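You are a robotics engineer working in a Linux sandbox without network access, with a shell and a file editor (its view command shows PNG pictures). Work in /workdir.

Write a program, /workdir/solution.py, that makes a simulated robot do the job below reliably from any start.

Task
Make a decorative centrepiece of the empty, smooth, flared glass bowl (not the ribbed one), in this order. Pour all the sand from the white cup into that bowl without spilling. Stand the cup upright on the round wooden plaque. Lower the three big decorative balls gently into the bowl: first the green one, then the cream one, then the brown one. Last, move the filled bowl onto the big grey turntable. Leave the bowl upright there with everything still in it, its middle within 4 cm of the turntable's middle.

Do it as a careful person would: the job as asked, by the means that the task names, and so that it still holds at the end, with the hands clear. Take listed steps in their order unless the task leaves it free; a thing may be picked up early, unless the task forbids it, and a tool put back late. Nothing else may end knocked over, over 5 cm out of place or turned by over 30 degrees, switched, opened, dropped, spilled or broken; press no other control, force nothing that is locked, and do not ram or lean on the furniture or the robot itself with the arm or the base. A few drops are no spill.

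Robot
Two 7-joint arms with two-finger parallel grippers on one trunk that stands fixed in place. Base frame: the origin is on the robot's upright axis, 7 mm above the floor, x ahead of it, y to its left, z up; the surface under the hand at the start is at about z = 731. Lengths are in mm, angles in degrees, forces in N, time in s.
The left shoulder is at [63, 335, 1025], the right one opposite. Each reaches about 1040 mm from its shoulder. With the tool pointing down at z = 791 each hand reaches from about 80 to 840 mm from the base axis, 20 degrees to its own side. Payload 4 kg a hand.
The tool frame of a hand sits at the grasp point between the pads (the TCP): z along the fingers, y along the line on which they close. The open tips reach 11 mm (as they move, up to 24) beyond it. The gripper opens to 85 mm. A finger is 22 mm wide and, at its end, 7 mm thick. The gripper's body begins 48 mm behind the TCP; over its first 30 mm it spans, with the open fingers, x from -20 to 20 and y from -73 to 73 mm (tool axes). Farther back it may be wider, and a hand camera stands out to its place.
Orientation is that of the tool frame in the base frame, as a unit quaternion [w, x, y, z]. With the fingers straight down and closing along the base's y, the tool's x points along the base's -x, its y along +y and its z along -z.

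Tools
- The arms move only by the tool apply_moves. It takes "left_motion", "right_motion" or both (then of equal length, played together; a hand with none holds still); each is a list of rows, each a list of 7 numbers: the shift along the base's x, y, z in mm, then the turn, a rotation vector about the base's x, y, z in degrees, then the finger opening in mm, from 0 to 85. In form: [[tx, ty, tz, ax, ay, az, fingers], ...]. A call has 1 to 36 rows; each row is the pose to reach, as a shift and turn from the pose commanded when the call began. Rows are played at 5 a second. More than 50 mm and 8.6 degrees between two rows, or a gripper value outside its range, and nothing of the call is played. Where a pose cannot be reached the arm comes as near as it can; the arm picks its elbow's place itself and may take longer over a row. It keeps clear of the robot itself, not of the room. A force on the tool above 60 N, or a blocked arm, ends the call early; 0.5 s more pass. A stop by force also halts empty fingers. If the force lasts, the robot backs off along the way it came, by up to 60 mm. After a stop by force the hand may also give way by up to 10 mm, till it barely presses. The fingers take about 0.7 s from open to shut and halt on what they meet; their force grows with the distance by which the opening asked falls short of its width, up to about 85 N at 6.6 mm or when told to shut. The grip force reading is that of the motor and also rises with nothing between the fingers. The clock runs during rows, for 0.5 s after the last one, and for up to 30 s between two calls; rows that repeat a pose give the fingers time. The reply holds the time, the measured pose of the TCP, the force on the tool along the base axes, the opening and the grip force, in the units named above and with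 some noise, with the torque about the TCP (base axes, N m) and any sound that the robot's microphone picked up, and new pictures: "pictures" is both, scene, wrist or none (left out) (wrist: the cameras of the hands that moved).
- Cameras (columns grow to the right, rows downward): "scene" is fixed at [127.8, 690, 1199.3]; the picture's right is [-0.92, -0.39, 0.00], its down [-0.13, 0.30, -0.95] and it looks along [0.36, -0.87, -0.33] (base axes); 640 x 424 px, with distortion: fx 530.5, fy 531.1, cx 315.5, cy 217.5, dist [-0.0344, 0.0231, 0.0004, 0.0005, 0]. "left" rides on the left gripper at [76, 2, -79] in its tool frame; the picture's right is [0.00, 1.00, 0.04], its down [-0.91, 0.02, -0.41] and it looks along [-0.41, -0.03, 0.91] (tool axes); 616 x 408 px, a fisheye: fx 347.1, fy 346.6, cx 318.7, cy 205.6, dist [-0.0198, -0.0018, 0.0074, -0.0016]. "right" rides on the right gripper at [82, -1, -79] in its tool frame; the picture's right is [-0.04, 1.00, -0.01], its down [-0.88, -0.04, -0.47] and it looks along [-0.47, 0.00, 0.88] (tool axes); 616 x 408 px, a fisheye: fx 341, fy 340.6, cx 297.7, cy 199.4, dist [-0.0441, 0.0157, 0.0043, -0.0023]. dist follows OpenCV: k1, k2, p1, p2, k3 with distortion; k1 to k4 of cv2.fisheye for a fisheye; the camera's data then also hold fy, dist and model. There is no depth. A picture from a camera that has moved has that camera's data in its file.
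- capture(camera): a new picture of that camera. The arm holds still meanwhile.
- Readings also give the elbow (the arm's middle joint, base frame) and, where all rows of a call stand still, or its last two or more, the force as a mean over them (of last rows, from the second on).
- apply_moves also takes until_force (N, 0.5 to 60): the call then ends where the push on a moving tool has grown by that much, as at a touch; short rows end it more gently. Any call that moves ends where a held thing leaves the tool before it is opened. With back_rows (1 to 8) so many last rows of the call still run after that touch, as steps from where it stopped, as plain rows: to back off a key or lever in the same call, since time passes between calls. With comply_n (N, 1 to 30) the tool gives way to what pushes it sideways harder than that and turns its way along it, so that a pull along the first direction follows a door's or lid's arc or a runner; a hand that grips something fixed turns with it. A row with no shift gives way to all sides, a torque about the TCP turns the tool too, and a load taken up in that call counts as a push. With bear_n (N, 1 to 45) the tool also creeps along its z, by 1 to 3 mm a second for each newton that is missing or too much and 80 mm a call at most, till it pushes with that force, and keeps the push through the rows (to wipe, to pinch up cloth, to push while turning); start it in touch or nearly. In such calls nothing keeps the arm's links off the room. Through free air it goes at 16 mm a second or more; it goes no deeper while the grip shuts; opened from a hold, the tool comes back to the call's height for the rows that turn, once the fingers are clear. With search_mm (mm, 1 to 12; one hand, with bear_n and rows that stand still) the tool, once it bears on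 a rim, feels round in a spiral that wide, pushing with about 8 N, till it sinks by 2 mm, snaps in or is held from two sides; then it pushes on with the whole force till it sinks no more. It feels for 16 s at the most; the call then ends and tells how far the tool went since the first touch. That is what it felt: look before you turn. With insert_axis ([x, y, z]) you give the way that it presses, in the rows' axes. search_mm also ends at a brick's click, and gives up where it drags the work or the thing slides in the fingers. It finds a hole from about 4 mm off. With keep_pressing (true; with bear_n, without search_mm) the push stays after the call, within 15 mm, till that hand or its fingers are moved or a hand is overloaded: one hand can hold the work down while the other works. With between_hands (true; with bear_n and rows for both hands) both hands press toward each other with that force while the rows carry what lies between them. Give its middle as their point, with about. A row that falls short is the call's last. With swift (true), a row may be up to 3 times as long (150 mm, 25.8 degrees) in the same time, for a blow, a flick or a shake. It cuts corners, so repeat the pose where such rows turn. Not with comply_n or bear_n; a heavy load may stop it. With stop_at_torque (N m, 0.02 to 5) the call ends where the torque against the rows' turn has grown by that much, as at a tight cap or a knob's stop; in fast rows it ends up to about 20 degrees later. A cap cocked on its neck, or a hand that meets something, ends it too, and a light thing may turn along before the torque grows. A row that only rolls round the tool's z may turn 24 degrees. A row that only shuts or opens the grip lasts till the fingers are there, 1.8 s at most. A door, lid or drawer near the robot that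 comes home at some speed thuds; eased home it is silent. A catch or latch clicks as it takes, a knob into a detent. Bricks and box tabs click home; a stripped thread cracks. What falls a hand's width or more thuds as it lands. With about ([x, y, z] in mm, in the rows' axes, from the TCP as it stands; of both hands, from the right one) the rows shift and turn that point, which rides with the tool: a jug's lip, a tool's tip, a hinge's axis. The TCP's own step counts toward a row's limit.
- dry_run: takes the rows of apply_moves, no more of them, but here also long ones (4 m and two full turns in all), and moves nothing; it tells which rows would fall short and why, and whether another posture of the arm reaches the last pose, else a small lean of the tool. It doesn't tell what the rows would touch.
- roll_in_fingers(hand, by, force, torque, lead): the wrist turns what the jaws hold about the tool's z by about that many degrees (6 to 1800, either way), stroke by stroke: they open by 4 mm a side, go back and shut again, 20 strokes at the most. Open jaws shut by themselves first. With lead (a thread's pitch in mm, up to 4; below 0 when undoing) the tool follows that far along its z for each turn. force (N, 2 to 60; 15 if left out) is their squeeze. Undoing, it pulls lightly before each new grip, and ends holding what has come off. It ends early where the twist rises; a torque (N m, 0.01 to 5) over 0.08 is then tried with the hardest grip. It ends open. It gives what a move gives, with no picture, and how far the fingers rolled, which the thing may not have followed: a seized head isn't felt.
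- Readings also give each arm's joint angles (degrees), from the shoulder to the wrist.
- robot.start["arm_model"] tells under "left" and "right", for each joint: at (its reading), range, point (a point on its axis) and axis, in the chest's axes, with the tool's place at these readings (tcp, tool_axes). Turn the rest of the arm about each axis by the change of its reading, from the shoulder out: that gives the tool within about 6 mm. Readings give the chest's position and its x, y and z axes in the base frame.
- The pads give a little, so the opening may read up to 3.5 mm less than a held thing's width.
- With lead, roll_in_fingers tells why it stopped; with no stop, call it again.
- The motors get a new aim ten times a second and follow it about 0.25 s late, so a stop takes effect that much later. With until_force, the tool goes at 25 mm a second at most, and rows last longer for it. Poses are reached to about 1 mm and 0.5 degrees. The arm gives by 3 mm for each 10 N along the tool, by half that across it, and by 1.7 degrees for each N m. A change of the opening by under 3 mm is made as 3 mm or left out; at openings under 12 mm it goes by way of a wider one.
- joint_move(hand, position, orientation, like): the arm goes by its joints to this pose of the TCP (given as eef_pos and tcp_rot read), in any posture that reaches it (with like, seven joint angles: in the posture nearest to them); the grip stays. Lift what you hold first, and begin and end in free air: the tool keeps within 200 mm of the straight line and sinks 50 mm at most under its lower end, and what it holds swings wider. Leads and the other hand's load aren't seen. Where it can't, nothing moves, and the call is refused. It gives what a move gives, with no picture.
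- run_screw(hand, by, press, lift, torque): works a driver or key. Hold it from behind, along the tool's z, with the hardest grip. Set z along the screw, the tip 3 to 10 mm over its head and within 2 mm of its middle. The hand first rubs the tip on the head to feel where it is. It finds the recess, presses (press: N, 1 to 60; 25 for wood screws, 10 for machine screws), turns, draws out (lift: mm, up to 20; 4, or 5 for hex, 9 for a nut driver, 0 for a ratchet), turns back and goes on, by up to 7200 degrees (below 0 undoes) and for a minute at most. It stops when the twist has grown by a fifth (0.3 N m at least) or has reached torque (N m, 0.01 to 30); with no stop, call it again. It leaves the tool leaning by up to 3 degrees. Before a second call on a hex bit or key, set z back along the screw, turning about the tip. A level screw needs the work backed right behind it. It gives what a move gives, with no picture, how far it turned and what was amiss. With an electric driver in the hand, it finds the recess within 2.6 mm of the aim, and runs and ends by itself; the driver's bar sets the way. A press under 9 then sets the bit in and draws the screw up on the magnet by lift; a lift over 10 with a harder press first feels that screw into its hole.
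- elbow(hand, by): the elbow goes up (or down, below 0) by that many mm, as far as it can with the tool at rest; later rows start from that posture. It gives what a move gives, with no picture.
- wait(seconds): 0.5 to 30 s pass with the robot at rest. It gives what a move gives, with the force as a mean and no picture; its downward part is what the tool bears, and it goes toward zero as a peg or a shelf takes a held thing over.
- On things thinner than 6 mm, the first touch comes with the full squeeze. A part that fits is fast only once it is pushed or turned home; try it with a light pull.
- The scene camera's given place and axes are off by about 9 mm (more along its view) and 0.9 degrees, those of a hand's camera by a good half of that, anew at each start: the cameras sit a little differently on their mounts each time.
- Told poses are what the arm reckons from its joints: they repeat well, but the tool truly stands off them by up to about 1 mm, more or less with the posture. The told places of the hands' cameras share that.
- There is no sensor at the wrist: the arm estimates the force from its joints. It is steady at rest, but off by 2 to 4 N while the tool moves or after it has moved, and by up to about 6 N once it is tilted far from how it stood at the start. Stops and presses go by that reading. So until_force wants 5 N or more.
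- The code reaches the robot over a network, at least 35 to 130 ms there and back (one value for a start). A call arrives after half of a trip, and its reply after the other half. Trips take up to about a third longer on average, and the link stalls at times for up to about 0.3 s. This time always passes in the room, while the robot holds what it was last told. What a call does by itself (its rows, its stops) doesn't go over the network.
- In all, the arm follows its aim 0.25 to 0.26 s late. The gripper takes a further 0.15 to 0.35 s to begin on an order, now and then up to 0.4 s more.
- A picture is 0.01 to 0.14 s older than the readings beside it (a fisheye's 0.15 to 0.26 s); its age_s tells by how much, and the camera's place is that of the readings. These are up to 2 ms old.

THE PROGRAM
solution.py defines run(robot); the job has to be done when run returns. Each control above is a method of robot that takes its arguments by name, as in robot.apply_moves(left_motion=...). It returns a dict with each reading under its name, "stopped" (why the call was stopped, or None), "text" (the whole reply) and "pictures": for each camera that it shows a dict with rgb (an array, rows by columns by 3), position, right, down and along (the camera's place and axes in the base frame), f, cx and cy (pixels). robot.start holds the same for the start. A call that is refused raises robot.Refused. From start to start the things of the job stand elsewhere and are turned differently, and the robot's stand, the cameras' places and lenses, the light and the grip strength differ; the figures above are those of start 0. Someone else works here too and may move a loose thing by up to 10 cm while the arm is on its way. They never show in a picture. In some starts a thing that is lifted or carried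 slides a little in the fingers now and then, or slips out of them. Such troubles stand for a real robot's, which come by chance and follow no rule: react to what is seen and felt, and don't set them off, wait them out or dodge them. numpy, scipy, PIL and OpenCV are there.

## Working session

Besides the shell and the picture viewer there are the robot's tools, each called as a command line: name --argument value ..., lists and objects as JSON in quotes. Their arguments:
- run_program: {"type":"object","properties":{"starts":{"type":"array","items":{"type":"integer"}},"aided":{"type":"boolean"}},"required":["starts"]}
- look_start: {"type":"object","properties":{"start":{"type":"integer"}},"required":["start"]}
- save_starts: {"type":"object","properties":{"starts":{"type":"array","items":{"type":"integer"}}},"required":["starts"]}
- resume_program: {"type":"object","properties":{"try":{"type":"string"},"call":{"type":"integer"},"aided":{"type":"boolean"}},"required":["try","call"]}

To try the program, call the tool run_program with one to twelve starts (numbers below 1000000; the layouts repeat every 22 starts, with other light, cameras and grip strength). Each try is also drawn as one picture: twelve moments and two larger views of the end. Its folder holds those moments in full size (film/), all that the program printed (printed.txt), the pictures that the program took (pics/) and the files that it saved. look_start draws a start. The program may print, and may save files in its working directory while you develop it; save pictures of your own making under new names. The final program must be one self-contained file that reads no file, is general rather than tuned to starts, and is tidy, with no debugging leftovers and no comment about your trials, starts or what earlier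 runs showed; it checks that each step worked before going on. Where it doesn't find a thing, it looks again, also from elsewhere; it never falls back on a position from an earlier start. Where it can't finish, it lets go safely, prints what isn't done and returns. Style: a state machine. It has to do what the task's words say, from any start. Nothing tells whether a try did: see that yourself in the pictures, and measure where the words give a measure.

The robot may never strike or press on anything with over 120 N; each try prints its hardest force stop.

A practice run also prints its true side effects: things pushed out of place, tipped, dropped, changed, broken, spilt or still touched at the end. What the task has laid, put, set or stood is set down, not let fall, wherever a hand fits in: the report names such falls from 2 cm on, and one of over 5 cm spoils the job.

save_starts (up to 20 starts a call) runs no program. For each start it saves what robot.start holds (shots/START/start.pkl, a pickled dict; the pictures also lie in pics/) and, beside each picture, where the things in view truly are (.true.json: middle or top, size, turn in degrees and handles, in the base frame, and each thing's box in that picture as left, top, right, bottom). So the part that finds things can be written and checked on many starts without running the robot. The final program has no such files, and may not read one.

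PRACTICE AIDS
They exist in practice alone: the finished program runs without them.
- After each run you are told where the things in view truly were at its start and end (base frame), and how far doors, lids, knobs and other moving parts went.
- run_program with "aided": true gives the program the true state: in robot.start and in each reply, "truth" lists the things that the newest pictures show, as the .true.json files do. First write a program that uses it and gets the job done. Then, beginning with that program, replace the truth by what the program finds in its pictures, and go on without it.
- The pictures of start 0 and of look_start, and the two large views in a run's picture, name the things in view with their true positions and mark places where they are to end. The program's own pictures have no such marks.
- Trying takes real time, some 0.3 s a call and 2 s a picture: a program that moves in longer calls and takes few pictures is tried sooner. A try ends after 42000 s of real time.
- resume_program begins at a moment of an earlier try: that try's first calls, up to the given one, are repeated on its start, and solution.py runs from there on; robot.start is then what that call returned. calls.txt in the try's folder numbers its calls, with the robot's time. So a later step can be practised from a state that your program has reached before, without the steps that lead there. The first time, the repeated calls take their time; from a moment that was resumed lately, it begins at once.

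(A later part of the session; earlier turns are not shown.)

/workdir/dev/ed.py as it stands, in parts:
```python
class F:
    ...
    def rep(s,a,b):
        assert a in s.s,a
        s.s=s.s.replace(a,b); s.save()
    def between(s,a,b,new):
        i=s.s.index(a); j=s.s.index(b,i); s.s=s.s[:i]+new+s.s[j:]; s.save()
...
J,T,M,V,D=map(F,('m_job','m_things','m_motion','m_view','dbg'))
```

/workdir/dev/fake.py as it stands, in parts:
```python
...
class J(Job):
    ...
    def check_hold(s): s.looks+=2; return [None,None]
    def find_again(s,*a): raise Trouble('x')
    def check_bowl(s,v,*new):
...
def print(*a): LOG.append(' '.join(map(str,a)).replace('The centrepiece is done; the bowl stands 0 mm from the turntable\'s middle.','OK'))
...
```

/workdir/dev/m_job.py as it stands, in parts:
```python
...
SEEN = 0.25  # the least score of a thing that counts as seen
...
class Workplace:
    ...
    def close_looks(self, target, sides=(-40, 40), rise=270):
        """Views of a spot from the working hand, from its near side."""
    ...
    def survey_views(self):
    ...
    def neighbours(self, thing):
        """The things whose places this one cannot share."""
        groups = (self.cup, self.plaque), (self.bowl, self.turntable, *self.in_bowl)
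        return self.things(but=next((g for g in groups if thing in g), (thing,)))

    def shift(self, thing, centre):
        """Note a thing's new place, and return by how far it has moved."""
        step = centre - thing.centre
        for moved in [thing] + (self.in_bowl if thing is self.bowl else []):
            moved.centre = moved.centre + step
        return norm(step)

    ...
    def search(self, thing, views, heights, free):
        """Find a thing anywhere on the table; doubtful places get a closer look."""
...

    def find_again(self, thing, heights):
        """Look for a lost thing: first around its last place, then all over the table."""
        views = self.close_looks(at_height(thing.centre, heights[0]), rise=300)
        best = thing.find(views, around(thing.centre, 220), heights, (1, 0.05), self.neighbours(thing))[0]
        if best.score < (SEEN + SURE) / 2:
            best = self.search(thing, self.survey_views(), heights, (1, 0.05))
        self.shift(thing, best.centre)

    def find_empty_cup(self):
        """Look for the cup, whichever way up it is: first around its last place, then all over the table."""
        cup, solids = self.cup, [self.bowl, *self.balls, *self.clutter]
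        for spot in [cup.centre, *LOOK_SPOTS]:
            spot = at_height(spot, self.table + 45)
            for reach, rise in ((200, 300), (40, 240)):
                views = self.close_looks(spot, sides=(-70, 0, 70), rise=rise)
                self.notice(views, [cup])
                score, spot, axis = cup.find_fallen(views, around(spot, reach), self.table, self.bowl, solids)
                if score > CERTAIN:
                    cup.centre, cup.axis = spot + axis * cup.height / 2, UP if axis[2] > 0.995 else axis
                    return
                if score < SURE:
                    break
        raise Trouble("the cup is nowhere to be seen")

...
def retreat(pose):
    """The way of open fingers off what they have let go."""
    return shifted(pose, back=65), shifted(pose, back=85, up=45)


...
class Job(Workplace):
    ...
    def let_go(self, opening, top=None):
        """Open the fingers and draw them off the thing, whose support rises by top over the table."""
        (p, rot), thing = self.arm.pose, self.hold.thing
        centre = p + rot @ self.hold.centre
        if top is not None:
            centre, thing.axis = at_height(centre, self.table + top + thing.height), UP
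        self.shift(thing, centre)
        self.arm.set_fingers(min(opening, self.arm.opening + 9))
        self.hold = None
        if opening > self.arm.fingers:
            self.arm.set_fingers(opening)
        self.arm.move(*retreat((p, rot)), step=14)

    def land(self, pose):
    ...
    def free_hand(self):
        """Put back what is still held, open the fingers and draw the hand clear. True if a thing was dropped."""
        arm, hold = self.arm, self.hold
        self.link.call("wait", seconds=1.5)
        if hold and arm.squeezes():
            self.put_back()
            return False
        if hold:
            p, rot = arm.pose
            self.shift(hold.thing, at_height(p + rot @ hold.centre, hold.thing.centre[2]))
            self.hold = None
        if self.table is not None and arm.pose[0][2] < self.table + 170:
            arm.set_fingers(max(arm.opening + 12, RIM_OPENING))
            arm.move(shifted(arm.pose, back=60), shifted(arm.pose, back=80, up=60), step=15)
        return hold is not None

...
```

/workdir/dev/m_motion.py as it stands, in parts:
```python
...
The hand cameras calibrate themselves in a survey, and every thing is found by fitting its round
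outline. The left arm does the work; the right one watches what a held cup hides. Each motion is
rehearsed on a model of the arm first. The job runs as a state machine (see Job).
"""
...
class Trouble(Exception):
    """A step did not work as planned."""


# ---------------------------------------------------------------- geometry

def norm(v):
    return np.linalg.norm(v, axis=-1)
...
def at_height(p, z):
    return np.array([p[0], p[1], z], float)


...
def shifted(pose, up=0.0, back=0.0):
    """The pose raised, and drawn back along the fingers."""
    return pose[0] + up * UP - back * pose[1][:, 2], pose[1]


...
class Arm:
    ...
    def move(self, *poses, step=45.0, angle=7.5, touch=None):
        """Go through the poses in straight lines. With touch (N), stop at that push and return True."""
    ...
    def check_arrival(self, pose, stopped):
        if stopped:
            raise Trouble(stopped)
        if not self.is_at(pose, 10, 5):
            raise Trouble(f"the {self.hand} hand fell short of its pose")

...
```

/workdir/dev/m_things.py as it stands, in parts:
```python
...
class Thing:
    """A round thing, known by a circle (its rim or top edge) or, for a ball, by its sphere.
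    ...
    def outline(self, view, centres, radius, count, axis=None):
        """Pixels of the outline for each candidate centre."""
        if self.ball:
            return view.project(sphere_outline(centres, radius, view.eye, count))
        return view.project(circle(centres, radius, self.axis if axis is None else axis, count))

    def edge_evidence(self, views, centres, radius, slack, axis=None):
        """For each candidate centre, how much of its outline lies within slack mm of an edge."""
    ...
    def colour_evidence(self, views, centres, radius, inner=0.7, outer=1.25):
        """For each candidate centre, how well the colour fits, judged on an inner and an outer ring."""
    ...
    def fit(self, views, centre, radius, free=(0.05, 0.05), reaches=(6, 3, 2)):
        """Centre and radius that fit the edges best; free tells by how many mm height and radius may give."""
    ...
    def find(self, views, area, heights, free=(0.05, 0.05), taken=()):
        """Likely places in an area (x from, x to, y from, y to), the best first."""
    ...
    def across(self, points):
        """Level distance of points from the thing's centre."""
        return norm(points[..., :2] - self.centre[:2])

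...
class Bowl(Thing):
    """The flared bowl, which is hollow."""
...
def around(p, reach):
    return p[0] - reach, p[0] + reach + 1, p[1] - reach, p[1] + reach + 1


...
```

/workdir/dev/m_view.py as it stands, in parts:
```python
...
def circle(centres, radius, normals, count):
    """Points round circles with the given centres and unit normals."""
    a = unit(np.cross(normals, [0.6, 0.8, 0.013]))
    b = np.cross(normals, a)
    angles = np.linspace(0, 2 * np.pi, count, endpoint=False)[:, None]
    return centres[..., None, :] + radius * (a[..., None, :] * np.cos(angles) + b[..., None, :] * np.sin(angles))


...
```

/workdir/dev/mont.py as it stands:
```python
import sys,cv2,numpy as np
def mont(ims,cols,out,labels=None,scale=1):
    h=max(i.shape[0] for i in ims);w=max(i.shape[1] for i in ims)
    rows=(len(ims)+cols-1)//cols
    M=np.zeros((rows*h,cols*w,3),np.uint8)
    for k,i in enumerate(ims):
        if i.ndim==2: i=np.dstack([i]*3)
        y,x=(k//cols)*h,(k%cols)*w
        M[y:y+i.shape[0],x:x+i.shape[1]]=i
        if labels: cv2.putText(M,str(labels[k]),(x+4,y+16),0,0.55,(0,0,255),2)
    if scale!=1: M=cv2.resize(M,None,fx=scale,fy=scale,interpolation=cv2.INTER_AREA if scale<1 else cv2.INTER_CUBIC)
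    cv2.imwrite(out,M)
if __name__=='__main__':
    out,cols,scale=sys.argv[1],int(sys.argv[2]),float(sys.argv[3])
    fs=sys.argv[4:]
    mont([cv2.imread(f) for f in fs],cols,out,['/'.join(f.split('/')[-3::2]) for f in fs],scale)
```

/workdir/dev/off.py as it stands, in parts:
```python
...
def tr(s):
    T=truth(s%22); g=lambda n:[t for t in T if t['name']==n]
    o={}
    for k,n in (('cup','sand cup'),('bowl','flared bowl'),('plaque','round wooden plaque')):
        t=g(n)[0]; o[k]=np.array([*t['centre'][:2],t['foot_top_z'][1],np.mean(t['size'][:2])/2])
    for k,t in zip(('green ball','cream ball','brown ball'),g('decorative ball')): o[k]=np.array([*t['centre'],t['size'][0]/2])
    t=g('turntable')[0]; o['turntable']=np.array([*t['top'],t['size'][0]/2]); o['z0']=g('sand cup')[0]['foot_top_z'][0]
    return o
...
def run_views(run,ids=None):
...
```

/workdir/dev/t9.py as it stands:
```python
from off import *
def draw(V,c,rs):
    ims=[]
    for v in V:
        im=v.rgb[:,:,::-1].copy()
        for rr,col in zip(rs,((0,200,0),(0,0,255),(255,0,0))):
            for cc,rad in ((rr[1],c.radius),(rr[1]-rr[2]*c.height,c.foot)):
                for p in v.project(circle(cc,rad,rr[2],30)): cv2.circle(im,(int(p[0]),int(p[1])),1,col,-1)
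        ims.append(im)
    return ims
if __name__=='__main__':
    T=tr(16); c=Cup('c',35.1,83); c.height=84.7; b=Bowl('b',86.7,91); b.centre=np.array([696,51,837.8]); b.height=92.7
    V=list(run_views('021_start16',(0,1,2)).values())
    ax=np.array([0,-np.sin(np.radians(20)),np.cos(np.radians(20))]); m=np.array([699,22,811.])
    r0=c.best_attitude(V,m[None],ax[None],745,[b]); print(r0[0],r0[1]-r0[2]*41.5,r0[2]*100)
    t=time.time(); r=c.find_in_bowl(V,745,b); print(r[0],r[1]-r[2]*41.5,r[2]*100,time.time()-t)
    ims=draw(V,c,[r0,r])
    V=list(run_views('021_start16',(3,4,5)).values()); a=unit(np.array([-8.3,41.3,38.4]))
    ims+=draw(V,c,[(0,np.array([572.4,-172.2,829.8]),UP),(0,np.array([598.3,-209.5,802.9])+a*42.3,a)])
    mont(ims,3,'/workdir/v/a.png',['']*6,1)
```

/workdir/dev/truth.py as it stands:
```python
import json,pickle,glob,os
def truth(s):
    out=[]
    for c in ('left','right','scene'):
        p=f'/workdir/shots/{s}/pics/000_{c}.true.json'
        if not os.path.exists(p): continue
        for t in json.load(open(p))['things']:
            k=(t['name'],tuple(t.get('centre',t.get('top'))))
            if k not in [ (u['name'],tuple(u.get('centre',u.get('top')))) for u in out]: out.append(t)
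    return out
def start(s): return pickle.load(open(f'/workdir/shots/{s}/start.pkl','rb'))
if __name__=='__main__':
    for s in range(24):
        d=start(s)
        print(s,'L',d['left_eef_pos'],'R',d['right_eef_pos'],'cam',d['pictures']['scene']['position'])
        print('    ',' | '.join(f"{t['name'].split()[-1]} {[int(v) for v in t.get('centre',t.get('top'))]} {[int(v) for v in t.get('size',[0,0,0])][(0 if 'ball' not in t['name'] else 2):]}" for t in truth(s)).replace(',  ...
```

View /workdir/v/a.png

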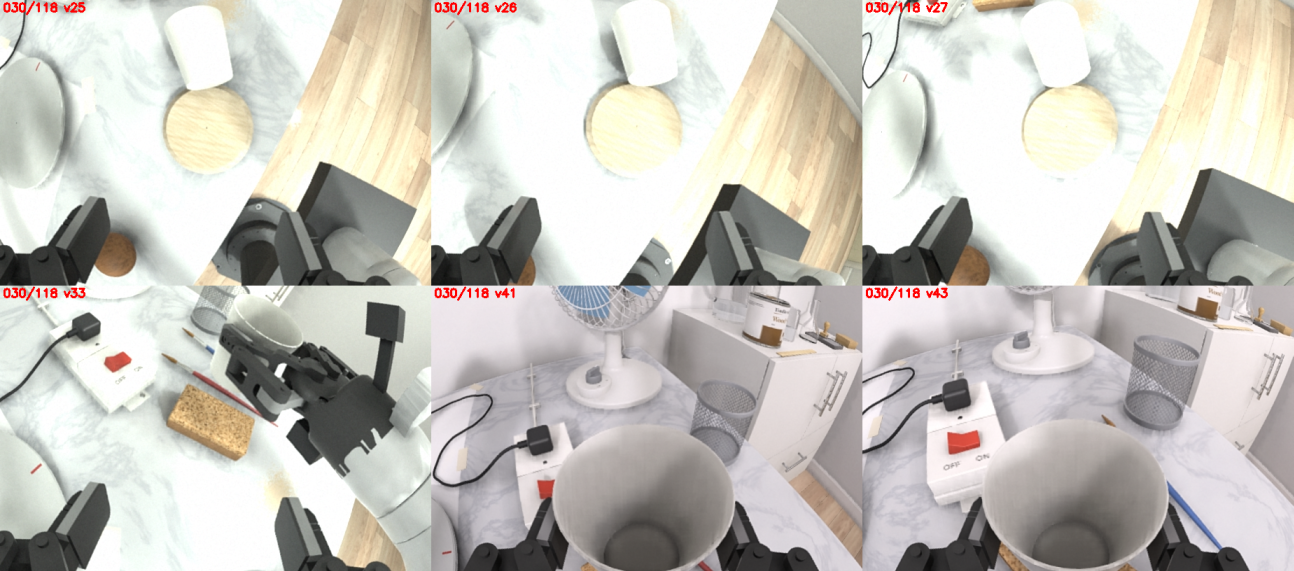

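```bash
cd /workdir; cat dev/off.py; cat dev/ed.py; cat dev/build.sh; cat dev/t8.py; grep -n "fell short\|short" runs/030_start118/calls.txt | head; sed -n 155,160p runs/030_start118/calls.txt | cut -c1-300
```

```text
import sys,glob,json,time,os
sys.path.insert(0,'/workdir/dev')
from truth import truth,start
from mont import mont
for m in ('m_motion','m_view','m_things'):
    f=f'/workdir/dev/{m}.py'
    if os.path.exists(f): exec(compile(open(f).read(),f,'exec'))
np.set_printoptions(precision=1,suppress=True,linewidth=200)
def loadpic(p):
    d=json.load(open(p[:-4]+'.json')); d['rgb']=cv2.imread(p)[:,:,::-1].copy(); return d
def camR(p): return np.array([p[k] for k in ('right','down','along')]).T
def survey_views(s,run='007'):
    st=start(s); mounts={h:np.zeros(6) for h in HANDS}; V=[]
    for f in sorted(glob.glob(f'/workdir/runs/{run}_start{s}/pics/*.png')):
        h=f[:-4].split('_')[-1]
        if h=='scene': continue
        p0=st['pictures'][h]; p=p0 if '/000_' in f else loadpic(f)
        M=camR(p)@camR(p0).T; R0=Rotation.from_quat(np.roll(st[h+'_tcp_rot'],-1)).as_matrix()
        V.append(View(p,h,mounts[h],(np.array(p['position'])+M@(np.array(st[h+'_eef_pos'])-p0['position']),M@R0),85))
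    return V,mounts
def tr(s):
    T=truth(s%22); g=lambda n:[t for t in T if t['name']==n]
    o={}
    for k,n in (('cup','sand cup'),('bowl','flared bowl'),('plaque','round wooden plaque')):
        t=g(n)[0]; o[k]=np.array([*t['centre'][:2],t['foot_top_z'][1],np.mean(t['size'][:2])/2])
    for k,t in zip(('green ball','cream ball','brown ball'),g('decorative ball')): o[k]=np.array([*t['centre'],t['size'][0]/2])
    t=g('turntable')[0]; o['turntable']=np.array([*t['top'],t['size'][0]/2]); o['z0']=g('sand cup')[0]['foot_top_z'][0]
    return o
SS=[0,1,2,3,4,8,9,13,15,17,20,21]
import pickle
def run_views(run,ids=None):
    d=pickle.load(open(f'/workdir/runs/{run}/views.pkl','rb'))
    fs=[f for f in sorted(glob.glob(f'/workdir/runs/{run}/pics/*.png')) if '/000_' not in f]
    V={}
    for i,(m,pic,hand,pose,op,n) in enumerate(d['views']):
        if ids is not None and i not in ids: continue
        pic=dict(pic); pic['rgb']=cv2.imread(fs[i])[:,:,::-1].copy()
        v=View(pic,hand,d['mounts'][hand],pose,op); v.own=v.clear.copy()
        v.clear=np.unpackbits(m)[:v.clear.size].reshape(v.clear.shape).astype(np.float32); v.id=i; v.pose=pose; v.op=op; v.file=fs[i]; V[i]=v
    return V
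class F:
    def __init__(s,n): s.n='/workdir/dev/'+n+'.py'; s.s=open(s.n).read()
    def rep(s,a,b):
        assert a in s.s,a
        s.s=s.s.replace(a,b); s.save()
    def between(s,a,b,new):
        i=s.s.index(a); j=s.s.index(b,i); s.s=s.s[:i]+new+s.s[j:]; s.save()
    def save(s): open(s.n,'w').write(s.s)
J,T,M,V,D=map(F,('m_job','m_things','m_motion','m_view','dbg'))
#!/bin/bash
# usage: build.sh [final] ; concatenates the modules into solution.py (with dev logging unless final)
cd /workdir/dev
if [ "$1" = final ]; then cat m_motion.py m_view.py m_things.py m_job.py > ../solution.py
else cat m_motion.py m_view.py m_things.py m_job.py dbg.py $1 > ../solution.py; fi
python3 -c "exec(open('/workdir/solution.py').read())" && wc -l ../solution.py
from off import *
from t9 import draw
def case(run,ids):
    s=int(run.split('start')[1]); V=list(run_views(run,ids).values()); T=tr(s); sc=T['green ball'][3]/33
    d=pickle.load(open(f'/workdir/runs/{run}/views.pkl','rb')); n=d['views'][ids[-1]][5]; tt={}
    for r in d['replies']:
        if r['n']<=n:
            for t in r.get('truth') or []: tt[t['name']]=t
    z0=tt['round wooden plaque']['foot_top_z'][0]+1; dz=np.array([0,0,z0-T['z0']])
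    c=Cup('c',35.7,83,sand_or_grey); c.rescale(sc); c.radius=T['cup'][3]*0.965; c.height=T['cup'][2]-T['z0']+1.5
    taken=[]
    for k in ('bowl','green ball','cream ball','brown ball'):
        t=(Bowl if k=='bowl' else Thing)(k,T[k][3]/sc,T[k][2]-T['z0'],ball='ball' in k); t.radius=T[k][3]; t.centre=T[k][:3]+dz; taken.append(t)
    rb=Thing('r',104*sc,85*sc); rb.centre=T['bowl'][:3]+[0,206*sc,-5]+dz; taken.append(rb)
    v=V[len(V)//2]; d=v.axes@unit(np.array([0,-.08,1])); mid=v.eye+d*(z0+45-v.eye[2])/d[2]
    area=around(mid,180); t=time.time()
    r=c.find_fallen(V,area,z0,taken[0],taken); tc=tt.get('sand cup',{})
    print(run,ids,'mid',mid[:2].round(),f'{r[0]:.2f}',r[1].round(),f'tilt {np.degrees(np.arccos(r[2][2])):.0f}','true',tc.get('centre'),tc.get('tilt'),f'{time.time()-t:.0f}s')
    return draw(V,c,[(0,r[1]+r[2]*c.height/2,r[2])])
ims=sum([case(*a) for a in eval(sys.argv[1])],[])
mont(ims,3,'/workdir/v/a.png',['']*len(ims),0.8)
155 302.9 s apply_moves
156 304.3 s apply_moves
157 310.5 s apply_moves
158 312.6 s wait
159 314.1 s apply_moves
160 314.9 s apply_moves
```

```bash
cd /workdir/dev; cat > t13.py <<'E'
from off import *
run='030_start118'
V=run_views(run,[23,24,25,26,27,33,34])
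pl=Thing("p",58.3,6.5,wood); pl.radius=63
for ids in ([23],[24],[25],[26],[27],[26,27],[33],[34]):
    v=[V[i] for i in ids]
    for c in ([376.3,-430.5,803.4],[600,-636.8,803.5],[576,-636,803.5]):
        c=np.array(c)
        cc,r=pl.fit(v,c,63,(1,0.05))
        print(ids,cc,'edge',pl.edge_evidence(v,cc[None],r,0.8).round(2)*100,'col',pl.colour_evidence(v,cc[None],r).round(2)*100,end=' | ')
    print('grain',v[0].grain)
ims=[]
for i in (23,26,27):
    im=V[i].rgb[:,:,::-1].copy()
    for c in ([376.3,-430.5,803.4],[600,-636.8,803.5]):
        for u in pl.outline(V[i],np.array(c),63,40): cv2.circle(im,tuple(np.round(u).astype(int)),1,(0,0,255),-1)
    ims.append(im)
mont(ims,3,'/workdir/v/a.png',['']*3,1)
E
python t13.py
```

```text
[23] [ 376.9 -430.3  804. ] edge [50.] col [73.] | [23] [ 600.  -636.8  803.5] edge [0.] col [55.] | [23] [ 576.  -636.   803.5] edge [0.] col [55.] | grain 0.0037505323998630047
[24] [ 375.9 -430.3  804.1] edge [68.] col [93.] | [24] [ 596.6 -635.6  803.8] edge [56.] col [85.] | [24] [ 574.9 -634.2  803.8] edge [24.] col [91.] | grain 0.004315867554396391
[25] [ 376.2 -430.7  803.3] edge [62.] col [90.] | [25] [ 600.  -636.8  803.5] edge [9.] col [55.] | [25] [ 576.  -636.   803.5] edge [13.] col [55.] | grain 0.0041989595629274845
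[26] [ 376.3 -430.4  803.5] edge [51.] col [70.] | [26] [ 600.  -636.8  803.5] edge [0.] col [55.] | [26] [ 576.  -636.   803.5] edge [0.] col [55.] | grain 0.003879188559949398
[27] [ 375.7 -430.7  803. ] edge [52.] col [53.] | [27] [ 599.9 -636.7  803.7] edge [50.] col [85.] | [27] [ 573.5 -636.4  803.6] edge [12.] col [85.] | grain 0.004172308836132288
[26, 27] [ 376.1 -430.7  802.5] edge [52.] col [62.] | [26, 27] [ 599.9 -636.7  803.7] edge [49.] col [85.] | [26, 27] [ 573.5 -636.4  803.6] edge [12.] col [85.] | grain 0.003879188559949398
[33] [ 376.3 -430.5  803.4] edge [0.] col [55.] | [33] [ 600.2 -636.2  803.9] edge [27.] col [66.] | [33] [ 577.2 -635.7  803.5] edge [40.] col [80.] | grain 0.00352937332354486
[34] [ 377.3 -429.8  803.7] edge [77.] col [70.] | [34] [ 598.  -636.4  803.9] edge [30.] col [79.] | [34] [ 574.6 -637.7  803. ] edge [50.] col [95.] | grain 0.0030710864812135696
```

View /workdir/v/a.png

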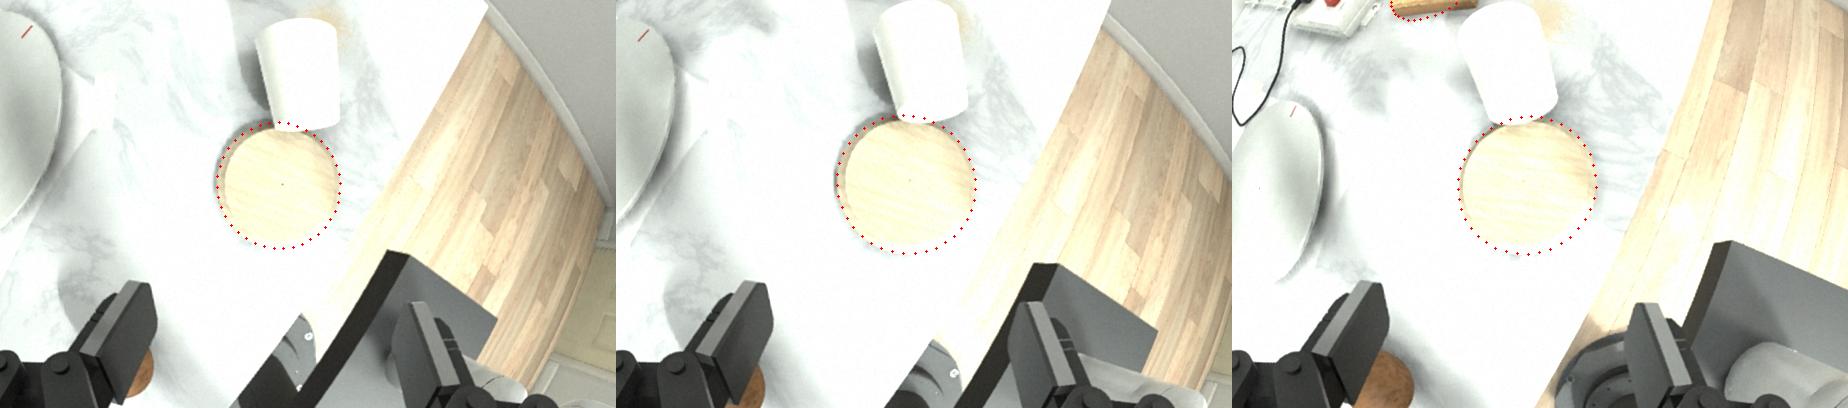

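```bash
cd /workdir/dev; cp m_*.py ../bak/; cat > e5.py <<'E'
from ed import *
M.rep('''    """A step did not work as planned."""
''','''    """A step did not work as planned."""


class FellShort(Trouble):
    """An arm was not stopped, but did not get all the way."""
''')
M.rep('''raise Trouble(f"the {self.hand} hand fell short of its pose")''','''raise FellShort(f"the {self.hand} hand fell short of its pose")''')
M.rep('''outline. The left arm does the work; the right one watches what a held cup hides. Each motion is
rehearsed on a model of the arm first. The job runs as a state machine (see Job).''','''outline. One arm works at a time, while the other one's camera watches what the held thing hides.
Each motion is rehearsed on a model of the arm first. The job runs as a state machine (see Job).''')
J.between('    def find_again(','    def find_empty_cup','''    def find_again(self, thing, heights):
        """Look for a lost thing: first around its last place, then all over the table."""

        def belief(found):
            return found.score - 0.001 * thing.across(found.centre)

        views = self.close_looks(at_height(thing.centre, heights[0]), rise=300)
        best = max(thing.find(views, around(thing.centre, 200), heights, (1, 0.05), self.neighbours(thing)), key=belief)
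        if belief(best) < SEEN:
            best = self.search(thing, self.survey_views(), heights, (1, 0.05))
        self.shift(thing, best.centre)

''')
J.rep('''        self.arm.move(*retreat((p, rot)), step=14)
''','''        self.draw_back()

    def draw_back(self):
        """Draw the open fingers clear, as far as the arm can."""
        with contextlib.suppress(FellShort):
            self.arm.move(*retreat(self.arm.pose), step=14)
''')
J.rep('''            arm.move(shifted(arm.pose, back=60), shifted(arm.pose, back=80, up=60), step=15)
''','''            self.draw_back()
''')
E
python e5.py && ./build.sh
```

```text
1979 ../solution.py
```

run_program --starts '[118,23,24,27,28,29,30,31]' --aided true

```text
start 118: the program ran to its end; ended at 465 s after 248 calls; force stops 0; side effects: none; picture: runs/031_start118/film.png
truly, at the start (base frame, mm): sand cup middle [567.0, 251.0, 840.0], turned -110.0 degrees; flared bowl middle [742.0, 49.0, 845.0], turned -94.0 degrees; round wooden plaque middle [377.0, -431.0, 802.0], turned -166.0 degrees; decorative ball middle [546.0, 125.0, 831.0], turned 41.0 degrees; decorative ball middle [368.0, 64.0, 831.0], turned 86.0 degrees; decorative ball middle [427.0, -198.0, 831.0], turned 56.0 degrees; turntable top [707.0, -300.0, 824.0], turned -94.0 degrees; black can trigger middle [837.0, 159.0, 1007.0], turned to -0.0 degrees (shut 0.0, open 17.0); turntable plate middle [707.0, -300.0, 819.0], turned to 0.0 degrees (shut 0.0, open 360.0)
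truly, at the end (base frame, mm): sand cup middle [378.0, -431.0, 853.0], turned -128.0 degrees; flared bowl middle [707.0, -299.0, 873.0], turned -119.0 degrees; round wooden plaque middle [377.0, -431.0, 802.0], turned -166.0 degrees; decorative ball middle [696.0, -316.0, 876.0], turned -6.0 degrees; decorative ball middle [725.0, -263.0, 914.0], turned 20.0 degrees; decorative ball middle [744.0, -331.0, 927.0], turned 78.0 degrees; turntable top [707.0, -300.0, 824.0], turned -94.0 degrees
truly, parts that move: black can trigger turns from 0 (shut) to 17 (open) degrees: -0 at the start, -0 to -0 on the way, -0 at the end; turntable plate turns from 0 (shut) to 360 (open) degrees: 0 at the start, -0.5 to 0 on the way, -0.5 at the end; outlet switch turns from -14 (shut) to 14 (open) degrees: 14 at the start, 14 to 14 on the way, 14 at the end; loaded glue stick slides from 0 (shut) to 106 (open) mm: 31.7 at the start, 31.7 to 31.7 on the way, 31.7 at the end; wire stand turns from 0 (shut) to 60 (open) degrees: 0.3 at the start, 0.3 to 0.3 on the way, 0.3 at the end; glue gun trigger turns from 0 (shut) to 18 (open) degrees: -0 at the start, -0 to -0 on the way, -0 at the end
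The centrepiece is done; the bowl stands 1 mm from the turntable's middle.

start 23: the program ran to its end; ended at 444 s after 243 calls; force stops 0; side effects: none; picture: runs/031_start23/film.png
truly, at the start (base frame, mm): sand cup middle [521.0, 453.0, 832.0], turned -45.0 degrees; flared bowl middle [798.0, 64.0, 836.0], turned -93.0 degrees; round wooden plaque middle [502.0, -293.0, 794.0], turned -35.0 degrees; decorative ball middle [552.0, 124.0, 823.0], turned -155.0 degrees; decorative ball middle [483.0, -4.0, 823.0], turned -79.0 degrees; decorative ball middle [505.0, -136.0, 823.0], turned -93.0 degrees; turntable top [768.0, -276.0, 815.0], turned -93.0 degrees
truly, at the end (base frame, mm): sand cup middle [501.0, -293.0, 844.0], turned -60.0 degrees; flared bowl middle [768.0, -276.0, 863.0], turned -115.0 degrees; round wooden plaque middle [502.0, -293.0, 794.0], turned -35.0 degrees; decorative ball middle [758.0, -293.0, 867.0], turned -170.0 degrees; decorative ball middle [773.0, -236.0, 905.0], turned -141.0 degrees; decorative ball middle [811.0, -294.0, 913.0], turned -88.0 degrees; turntable top [768.0, -276.0, 815.0], turned -90.0 degrees
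truly, parts that move: turntable plate turns from 0 (shut) to 360 (open) degrees: 0 at the start, 0 to 3.2 on the way, 3.2 at the end; outlet switch turns from -14 (shut) to 14 (open) degrees: 14 at the start, 14 to 14 on the way, 14 at the end; black can trigger turns from 0 (shut) to 17 (open) degrees: -0 at the start, -0 to -0 on the way, -0 at the end; loaded glue stick slides from 0 (shut) to 103 (open) mm: 30.8 at the start, 30.8 to 30.8 on the way, 30.8 at the end; wire stand turns from 0 (shut) to 60 (open) degrees: 0.4 at the start, 0.3 to 0.4 on the way, 0.3 at the end; glue gun trigger turns from 0 (shut) to 18 (open) degrees: -0 at the start, -0 to -0 on the way, -0 at the end
The centrepiece is done; the bowl stands 1 mm from the turntable's middle.

start 24: the program ran to its end; ended at 559 s after 319 calls; force stops 0; side effects: none; picture: runs/031_start24/film.png
truly, at the start (base frame, mm): sand cup middle [425.0, 90.0, 788.0], turned 12.0 degrees; flared bowl middle [675.0, -70.0, 792.0], turned 178.0 degrees; round wooden plaque middle [495.0, -464.0, 752.0], turned -25.0 degrees; decorative ball middle [549.0, 77.0, 779.0], turned -20.0 degrees; decorative ball middle [459.0, -91.0, 779.0], turned -79.0 degrees; decorative ball middle [498.0, -245.0, 779.0], turned -5.0 degrees; turntable top [716.0, -337.0, 772.0], turned -94.0 degrees
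truly, at the end (base frame, mm): sand cup middle [497.0, -465.0, 799.0], turned 35.0 degrees; flared bowl middle [720.0, -340.0, 818.0], turned 111.0 degrees; round wooden plaque middle [495.0, -464.0, 752.0], turned -25.0 degrees; decorative ball middle [702.0, -341.0, 819.0], turned -99.0 degrees; decorative ball middle [757.0, -338.0, 856.0], turned 153.0 degrees; decorative ball middle [712.0, -385.0, 867.0], turned -49.0 degrees; turntable top [716.0, -337.0, 772.0], turned -99.0 degrees
truly, parts that move: black can trigger turns from 0 (shut) to 17 (open) degrees: -0 at the start, -0 to -0 on the way, -0 at the end; turntable plate turns from 0 (shut) to 360 (open) degrees: 0 at the start, -4.8 to 0 on the way, -4.8 at the end; loaded glue stick slides from 0 (shut) to 97 (open) mm: 29.2 at the start, 29.2 to 29.2 on the way, 29.2 at the end; wire stand turns from 0 (shut) to 60 (open) degrees: -0 at the start, -0 to -0 on the way, -0 at the end; glue gun trigger turns from 0 (shut) to 18 (open) degrees: -0 at the start, -0 to -0 on the way, -0 at the end; outlet switch turns from -14 (shut) to 14 (open) degrees: 14 at the start, 14 to 14 on the way, 14 at the end
LOWER_BALL: the bowl does not stay in its place
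The centrepiece is done; the bowl stands 6 mm from the turntable's middle.

start 27: the program ran to its end; ended at 463 s after 243 calls; force stops 0; side effects: none; picture: runs/031_start27/film.png
truly, at the start (base frame, mm): sand cup middle [410.0, 395.0, 830.0], turned -67.0 degrees; flared bowl middle [685.0, 126.0, 835.0], turned -104.0 degrees; round wooden plaque middle [545.0, -314.0, 792.0], turned -118.0 degrees; decorative ball middle [497.0, 216.0, 821.0], turned 143.0 degrees; decorative ball middle [461.0, 48.0, 821.0], turned -151.0 degrees; decorative ball middle [494.0, -128.0, 821.0], turned -73.0 degrees; turntable top [774.0, -163.0, 814.0], turned -86.0 degrees
truly, at the end (base frame, mm): sand cup middle [544.0, -314.0, 843.0], turned -72.0 degrees; flared bowl middle [771.0, -164.0, 862.0], turned -127.0 degrees; round wooden plaque middle [545.0, -314.0, 792.0], turned -118.0 degrees; decorative ball middle [764.0, -181.0, 861.0], turned 113.0 degrees; decorative ball middle [784.0, -127.0, 902.0], turned 160.0 degrees; decorative ball middle [810.0, -191.0, 914.0], turned -47.0 degrees; turntable top [774.0, -163.0, 814.0], turned -91.0 degrees
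truly, parts that move: black can trigger turns from 0 (shut) to 17 (open) degrees: -0 at the start, -0 to -0 on the way, -0 at the end; turntable plate turns from 0 (shut) to 360 (open) degrees: 0 at the start, -5.1 to 0 on the way, -5.1 at the end; outlet switch turns from -14 (shut) to 14 (open) degrees: 14 at the start, 14 to 14 on the way, 14 at the end; loaded glue stick slides from 0 (shut) to 103 (open) mm: 31 at the start, 31 to 31 on the way, 31 at the end; wire stand turns from 0 (shut) to 60 (open) degrees: 0.3 at the start, 0.3 to 0.3 on the way, 0.3 at the end; glue gun trigger turns from 0 (shut) to 18 (open) degrees: -0 at the start, -0 to -0 on the way, -0 at the end
The centrepiece is done; the bowl stands 2 mm from the turntable's middle.

start 28: the program ran to its end; ended at 469 s after 262 calls; force stops 0; side effects: none; picture: runs/031_start28/film.png
truly, at the start (base frame, mm): sand cup middle [518.0, 501.0, 769.0], turned 25.0 degrees; flared bowl middle [734.0, 116.0, 774.0], turned -85.0 degrees; round wooden plaque middle [467.0, -302.0, 734.0], turned -56.0 degrees; decorative ball middle [536.0, 150.0, 761.0], turned -135.0 degrees; decorative ball middle [419.0, 91.0, 761.0], turned -24.0 degrees; decorative ball middle [490.0, -146.0, 761.0], turned 174.0 degrees; turntable top [752.0, -203.0, 754.0], turned -85.0 degrees
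truly, at the end (base frame, mm): sand cup middle [470.0, -304.0, 781.0], turned -1.0 degrees; flared bowl middle [754.0, -202.0, 799.0], turned -108.0 degrees; round wooden plaque middle [468.0, -303.0, 734.0], turned -55.0 degrees; decorative ball middle [747.0, -219.0, 801.0], turned -146.0 degrees; decorative ball middle [765.0, -167.0, 837.0], turned -92.0 degrees; decorative ball middle [793.0, -225.0, 848.0], turned -175.0 degrees; turntable top [752.0, -203.0, 754.0], turned -81.0 degrees
truly, parts that move: turntable plate turns from 0 (shut) to 360 (open) degrees: -0 at the start, -0 to 3.3 on the way, 3.3 at the end; black can trigger turns from 0 (shut) to 17 (open) degrees: -0 at the start, -0 to -0 on the way, -0 at the end; loaded glue stick slides from 0 (shut) to 96 (open) mm: 28.9 at the start, 28.9 to 28.9 on the way, 28.9 at the end; wire stand turns from 0 (shut) to 60 (open) degrees: -0 at the start, -0 to -0 on the way, -0 at the end; glue gun trigger turns from 0 (shut) to 18 (open) degrees: -0 at the start, -0 to -0 on the way, -0 at the end; outlet switch turns from -14 (shut) to 14 (open) degrees: 14 at the start, 14 to 14 on the way, 14 at the end
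The centrepiece is done; the bowl stands 2 mm from the turntable's middle.

start 29: the program ran to its end; ended at 436 s after 242 calls; force stops 0; side effects: none; picture: runs/031_start29/film.png
truly, at the start (base frame, mm): sand cup middle [379.0, 264.0, 844.0], turned 154.0 degrees; flared bowl middle [736.0, 161.0, 849.0], turned -88.0 degrees; round wooden plaque middle [494.0, -374.0, 805.0], turned -28.0 degrees; decorative ball middle [540.0, 267.0, 835.0], turned 109.0 degrees; decorative ball middle [371.0, 146.0, 835.0], turned 126.0 degrees; decorative ball middle [442.0, -99.0, 835.0], turned 60.0 degrees; turntable top [737.0, -190.0, 827.0], turned -88.0 degrees
truly, at the end (base frame, mm): sand cup middle [495.0, -374.0, 857.0], turned 177.0 degrees; flared bowl middle [734.0, -190.0, 877.0], turned -112.0 degrees; round wooden plaque middle [494.0, -374.0, 805.0], turned -28.0 degrees; decorative ball middle [726.0, -207.0, 876.0], turned 90.0 degrees; decorative ball middle [748.0, -153.0, 918.0], turned 60.0 degrees; decorative ball middle [773.0, -219.0, 929.0], turned 68.0 degrees; turntable top [737.0, -190.0, 827.0], turned -85.0 degrees
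truly, parts that move: turntable plate turns from 0 (shut) to 360 (open) degrees: -0 at the start, -0 to 3.1 on the way, 3.1 at the end; outlet switch turns from -14 (shut) to 14 (open) degrees: 14 at the start, 14 to 14 on the way, 14 at the end; black can trigger turns from 0 (shut) to 17 (open) degrees: -0 at the start, -0 to -0 on the way, -0 at the end; loaded glue stick slides from 0 (shut) to 106 (open) mm: 31.7 at the start, 31.7 to 31.7 on the way, 31.7 at the end; wire stand turns from 0 (shut) to 60 (open) degrees: 0.3 at the start, 0.3 to 0.3 on the way, 0.3 at the end; glue gun trigger turns from 0 (shut) to 18 (open) degrees: -0 at the start, -0 to -0 on the way, -0 at the end
The centrepiece is done; the bowl stands 3 mm from the turntable's middle.

start 30: the program ran to its end; ended at 467 s after 251 calls; force stops 0; side effects: none; picture: runs/031_start30/film.png
truly, at the start (base frame, mm): sand cup middle [567.0, 251.0, 840.0], turned -110.0 degrees; flared bowl middle [742.0, 49.0, 845.0], turned -94.0 degrees; round wooden plaque middle [377.0, -431.0, 802.0], turned -166.0 degrees; decorative ball middle [546.0, 125.0, 831.0], turned 41.0 degrees; decorative ball middle [368.0, 64.0, 831.0], turned 86.0 degrees; decorative ball middle [427.0, -198.0, 831.0], turned 56.0 degrees; turntable top [707.0, -300.0, 824.0], turned -94.0 degrees; turntable plate middle [707.0, -300.0, 819.0], turned to 0.0 degrees (shut 0.0, open 360.0); black can trigger middle [837.0, 159.0, 1007.0], turned to -0.0 degrees (shut 0.0, open 17.0)
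truly, at the end (base frame, mm): sand cup middle [380.0, -435.0, 853.0], turned -126.0 degrees; flared bowl middle [708.0, -301.0, 873.0], turned -120.0 degrees; round wooden plaque middle [377.0, -431.0, 802.0], turned -166.0 degrees; decorative ball middle [698.0, -317.0, 872.0], turned -4.0 degrees; decorative ball middle [726.0, -265.0, 914.0], turned 18.0 degrees; decorative ball middle [743.0, -334.0, 925.0], turned 62.0 degrees; turntable top [707.0, -300.0, 824.0], turned -103.0 degrees
truly, parts that move: turntable plate turns from 0 (shut) to 360 (open) degrees: 0 at the start, -8.9 to 0 on the way, -8.9 at the end; black can trigger turns from 0 (shut) to 17 (open) degrees: -0 at the start, -0 to -0 on the way, -0 at the end; outlet switch turns from -14 (shut) to 14 (open) degrees: 14 at the start, 14 to 14 on the way, 14 at the end; loaded glue stick slides from 0 (shut) to 106 (open) mm: 31.7 at the start, 31.7 to 31.7 on the way, 31.7 at the end; wire stand turns from 0 (shut) to 60 (open) degrees: -0 at the start, -0 to -0 on the way, 0 at the end; glue gun trigger turns from 0 (shut) to 18 (open) degrees: -0 at the start, -0 to -0 on the way, -0 at the end
The centrepiece is done; the bowl stands 1 mm from the turntable's middle.

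start 31: the program ran to its end; ended at 514 s after 276 calls; force stops 0; side effects: none; picture: runs/031_start31/film.png
truly, at the start (base frame, mm): sand cup middle [457.0, 310.0, 770.0], turned -125.0 degrees; flared bowl middle [776.0, 55.0, 774.0], turned -95.0 degrees; round wooden plaque middle [528.0, -323.0, 735.0], turned 129.0 degrees; decorative ball middle [622.0, 226.0, 761.0], turned 83.0 degrees; decorative ball middle [486.0, 122.0, 761.0], turned -41.0 degrees; decorative ball middle [568.0, -191.0, 761.0], turned -93.0 degrees; turntable top [736.0, -258.0, 754.0], turned -95.0 degrees
truly, at the end (base frame, mm): sand cup middle [528.0, -323.0, 781.0], turned -110.0 degrees; flared bowl middle [734.0, -259.0, 799.0], turned -117.0 degrees; round wooden plaque middle [529.0, -323.0, 735.0], turned 129.0 degrees; decorative ball middle [730.0, -276.0, 800.0], turned 50.0 degrees; decorative ball middle [749.0, -226.0, 836.0], turned -119.0 degrees; decorative ball middle [772.0, -285.0, 849.0], turned -89.0 degrees; turntable top [736.0, -258.0, 754.0], turned -101.0 degrees
truly, parts that move: turntable plate turns from 0 (shut) to 360 (open) degrees: -0 at the start, -6.2 to -0 on the way, -6.2 at the end; outlet switch turns from -14 (shut) to 14 (open) degrees: 14 at the start, 14 to 14 on the way, 14 at the end; black can trigger turns from 0 (shut) to 17 (open) degrees: -0 at the start, -0 to -0 on the way, -0 at the end; loaded glue stick slides from 0 (shut) to 95 (open) mm: 28.5 at the start, 28.5 to 28.5 on the way, 28.5 at the end; wire stand turns from 0 (shut) to 60 (open) degrees: 0 at the start, 0 to 0 on the way, 0 at the end; glue gun trigger turns from 0 (shut) to 18 (open) degrees: -0 at the start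, -0 to -0 on the way, -0 at the end
The centrepiece is done; the bowl stands 2 mm from the turntable's middle.
```

```bash
cd /workdir; grep -n "TRUE" runs/031_*/log.txt | cut -c1-170; grep -B48 "PRINT LOWER_BALL" runs/031_start24/log.txt | grep -v "   find" | cut -c1-170
```

```text
runs/031_start118/log.txt:123:[172 325s] TRUE slid brown ball apply_moves [-2.9 -0.  -4.1] tilt 20 op 71.2 29.6
runs/031_start23/log.txt:154:[214 385s] TRUE slid flared bowl apply_moves [2.1 0.5 3.3] tilt 1 op 3.1 70.6
runs/031_start24/log.txt:35:[56 139s] TRUE slid white cup apply_moves [-2.7  1.2  0.8] tilt 135 op 69.4 14.9
runs/031_start24/log.txt:36:[58 147s] TRUE slid white cup apply_moves [ 3.8 -0.5 -0.3] tilt 27 op 69.4 14.8
runs/031_start29/log.txt:31:[54 132s] TRUE slid white cup apply_moves [ 4.7  0.2 -3. ] tilt 113 op 72.8 17.3
runs/031_start29/log.txt:32:[58 146s] TRUE slid white cup apply_moves [-2.3 -2.4  0.2] tilt 26 op 73.2 16.0
runs/031_start29/log.txt:93:[145 273s] TRUE slid cream ball apply_moves [-6.8  0.7 -0.2] tilt 11 op 71.6 48.8
runs/031_start29/log.txt:118:[174 319s] TRUE slid brown ball apply_moves [-5.9  0.   1.5] tilt 21 op 71.6 25.5
runs/031_start31/log.txt:93:[141 274s] TRUE slid cream ball apply_moves [-1.4 -0.1  5.4] tilt 19 op 64.5 18.2
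[138 261s]   plan lower the cream ball into the bowl margin 32 clear 56 qend [ 26.  56. -14.  34.  12.  81.  71.] 0.0s
[141 269s]   sight flared bowl 0.83 moved 1.4 err [ 1.9  0.5 -1.9]
[146 276s]   held cream ball v [39, 40] 0.50 d [ 0.1 -0.2 -0.9]  err [-1.3 -0.3 -2.4] op 65.6 34.7
[146 276s]   sight flared bowl 0.73 moved 2.2 err [-0.3  0.  -1.9]
[151 280s]   held cream ball v [41, 42] 0.43 d [ 0.4  0.1 -0.8]  err [-1.7 -0.1 -1.8] op 65.6 34.7
[151 280s]   sight flared bowl 0.70 moved 1.0 err [-0.2 -0.9 -1.8]
[152 283s]   lowered [0.1 0.3 0.5] F [ 0.2  0.6 -0.3] q [ 25.8  62.9 -13.7  43.1  13.4  65.2  69.6] rel bowl [14.  34.6 89. ]
[158 290s]   sight flared bowl 0.79 moved 1.0 err [-0.5 -0.  -1.9]
[158 290s]   inbowl cream ball True [12.7 33.6 87.3] err [-0.7 -1.4 -0.2]
[158 290s]   inbowl green ball True [ -6.  -18.4  49.9] err [-1.5 -0.4 -2.6]
[158 290s] STATE grip_ball
[158 290s]   plan grip the brown ball margin 47 clear 32 qend [53. 53.  0. 49. -0. 63.  0.] 0.0s
[160 300s]   plan grip the brown ball margin 47 clear 32 qend [53. 53.  0. 49. -0. 63.  0.] 0.0s
[163 305s]   sight brown ball 0.85 moved 1.2 err [-0.8  0.8 -3.6]
[166 308s]   sight brown ball 0.84 moved 0.5 err [-1.2  1.  -3.5]
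[169 313s]   sight brown ball 0.81 moved 0.3 err [-1.2  0.8 -3.3]
[174 321s]   closed brown ball 65.5 55.98090074453532 65.6 35.1 q [52.8 59.   0.1 57.5  0.1 48.7 -0.5]
[174 321s] STATE lower_ball
[174 321s]   plan lower the brown ball into the bowl margin 47 clear 28 qend [34. 38.  1. 84. -3. 18.  3.] 0.0s
[177 326s]   sight flared bowl 0.43 moved 16.8 err [-14.7   9.   -1.9]
[177 326s]   sight turntable 0.72 moved 1.6 err [-0.6  0.5 -6.3]
[177 326s]   plan lower the brown ball into the bowl margin 47 clear 37 qend [32. 36. -1. 88.  2. 16. 13.] 0.0s
[180 328s]   sight flared bowl 0.49 moved 12.9 err [-1.9  8.3 -1.9]
[180 328s]   plan lower the brown ball into the bowl margin 47 clear 29 qend [32. 37. -1. 86.  2. 17. 14.] 0.0s
[183 331s]   sight flared bowl 0.44 moved 8.6 err [ 1.3  0.4 -1.9]
[183 331s]   sight turntable 0.65 moved 1.2 err [-0.5 -0.1 -6.3]
[183 331s]   plan lower the brown ball into the bowl margin 47 clear 27 qend [34. 38.  1. 84. -3. 18.  3.] 0.0s
[186 333s]   sight flared bowl 0.40 moved 18.6 err [-14.6   9.9  -1.9]
[186 333s]   sight turntable 0.71 moved 1.7 err [-0.4  0.4 -6.2]
[186 333s]   plan lower the brown ball into the bowl margin 47 clear 38 qend [32. 36. -1. 88.  2. 16. 13.] 0.0s
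[189 336s]   sight flared bowl 0.45 moved 18.6 err [ 1.4  0.4 -1.9]
[189 336s] PRINT LOWER_BALL: the bowl does not stay in its place
```

```bash
cd /workdir; grep -B26 "PRINT LOWER_BALL" runs/031_start24/log.txt | grep "find flared" | cut -c1-170; cd dev; cat > t13.py <<'E'
from off import *
run='031_start24'
ids=[48,49,50,51,52,38]
V=run_views(run,ids)
T=tr(24); print(T['bowl'])
b=Bowl("b",86.7,91,dark_line=True); b.radius=float(sys.argv[1]); c=np.array(eval(sys.argv[2]),float)
ims=[]
for i in ids:
    im=V[i].rgb[:,:,::-1].copy(); im[V[i].clear==0]//=2
    for u in b.outline(V[i],c,b.radius,24): cv2.circle(im,tuple(np.round(u).astype(int)),1,(0,0,255),-1)
    ims.append(im[:300,100:500])
mont(ims,3,'/workdir/v/a.png',[str(i) for i in ids],1.2)
E
```

```text
[177 326s]    find flared bowl v [48] 0.43@0 0.38@18 0.36@82 0.33@16 [660.3 -61.  836.1] r 86.7 err [-14.7   9.   -1.9]
[180 328s]    find flared bowl v [49] 0.49@0 0.42@8 0.42@7 0.32@82 [673.1 -61.7 836.1] r 86.7 err [-1.9  8.3 -1.9]
[183 331s]    find flared bowl v [50] 0.44@0 0.41@19 0.38@66 0.25@32 [676.3 -69.6 836.1] r 86.7 err [ 1.3  0.4 -1.9]
[186 333s]    find flared bowl v [51] 0.40@0 0.38@19 0.36@82 0.35@16 [660.4 -60.1 836.1] r 86.7 err [-14.6   9.9  -1.9]
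[189 336s]    find flared bowl v [52] 0.45@0 0.40@18 0.30@74 0.28@22 [676.4 -69.6 836.1] r 86.7 err [ 1.4  0.4 -1.9]
```

```bash
cd /workdir/dev; python t13.py 86.7 '[675,-70,836.1]'
```

```text
[675.  -70.  838.   87.5]
```

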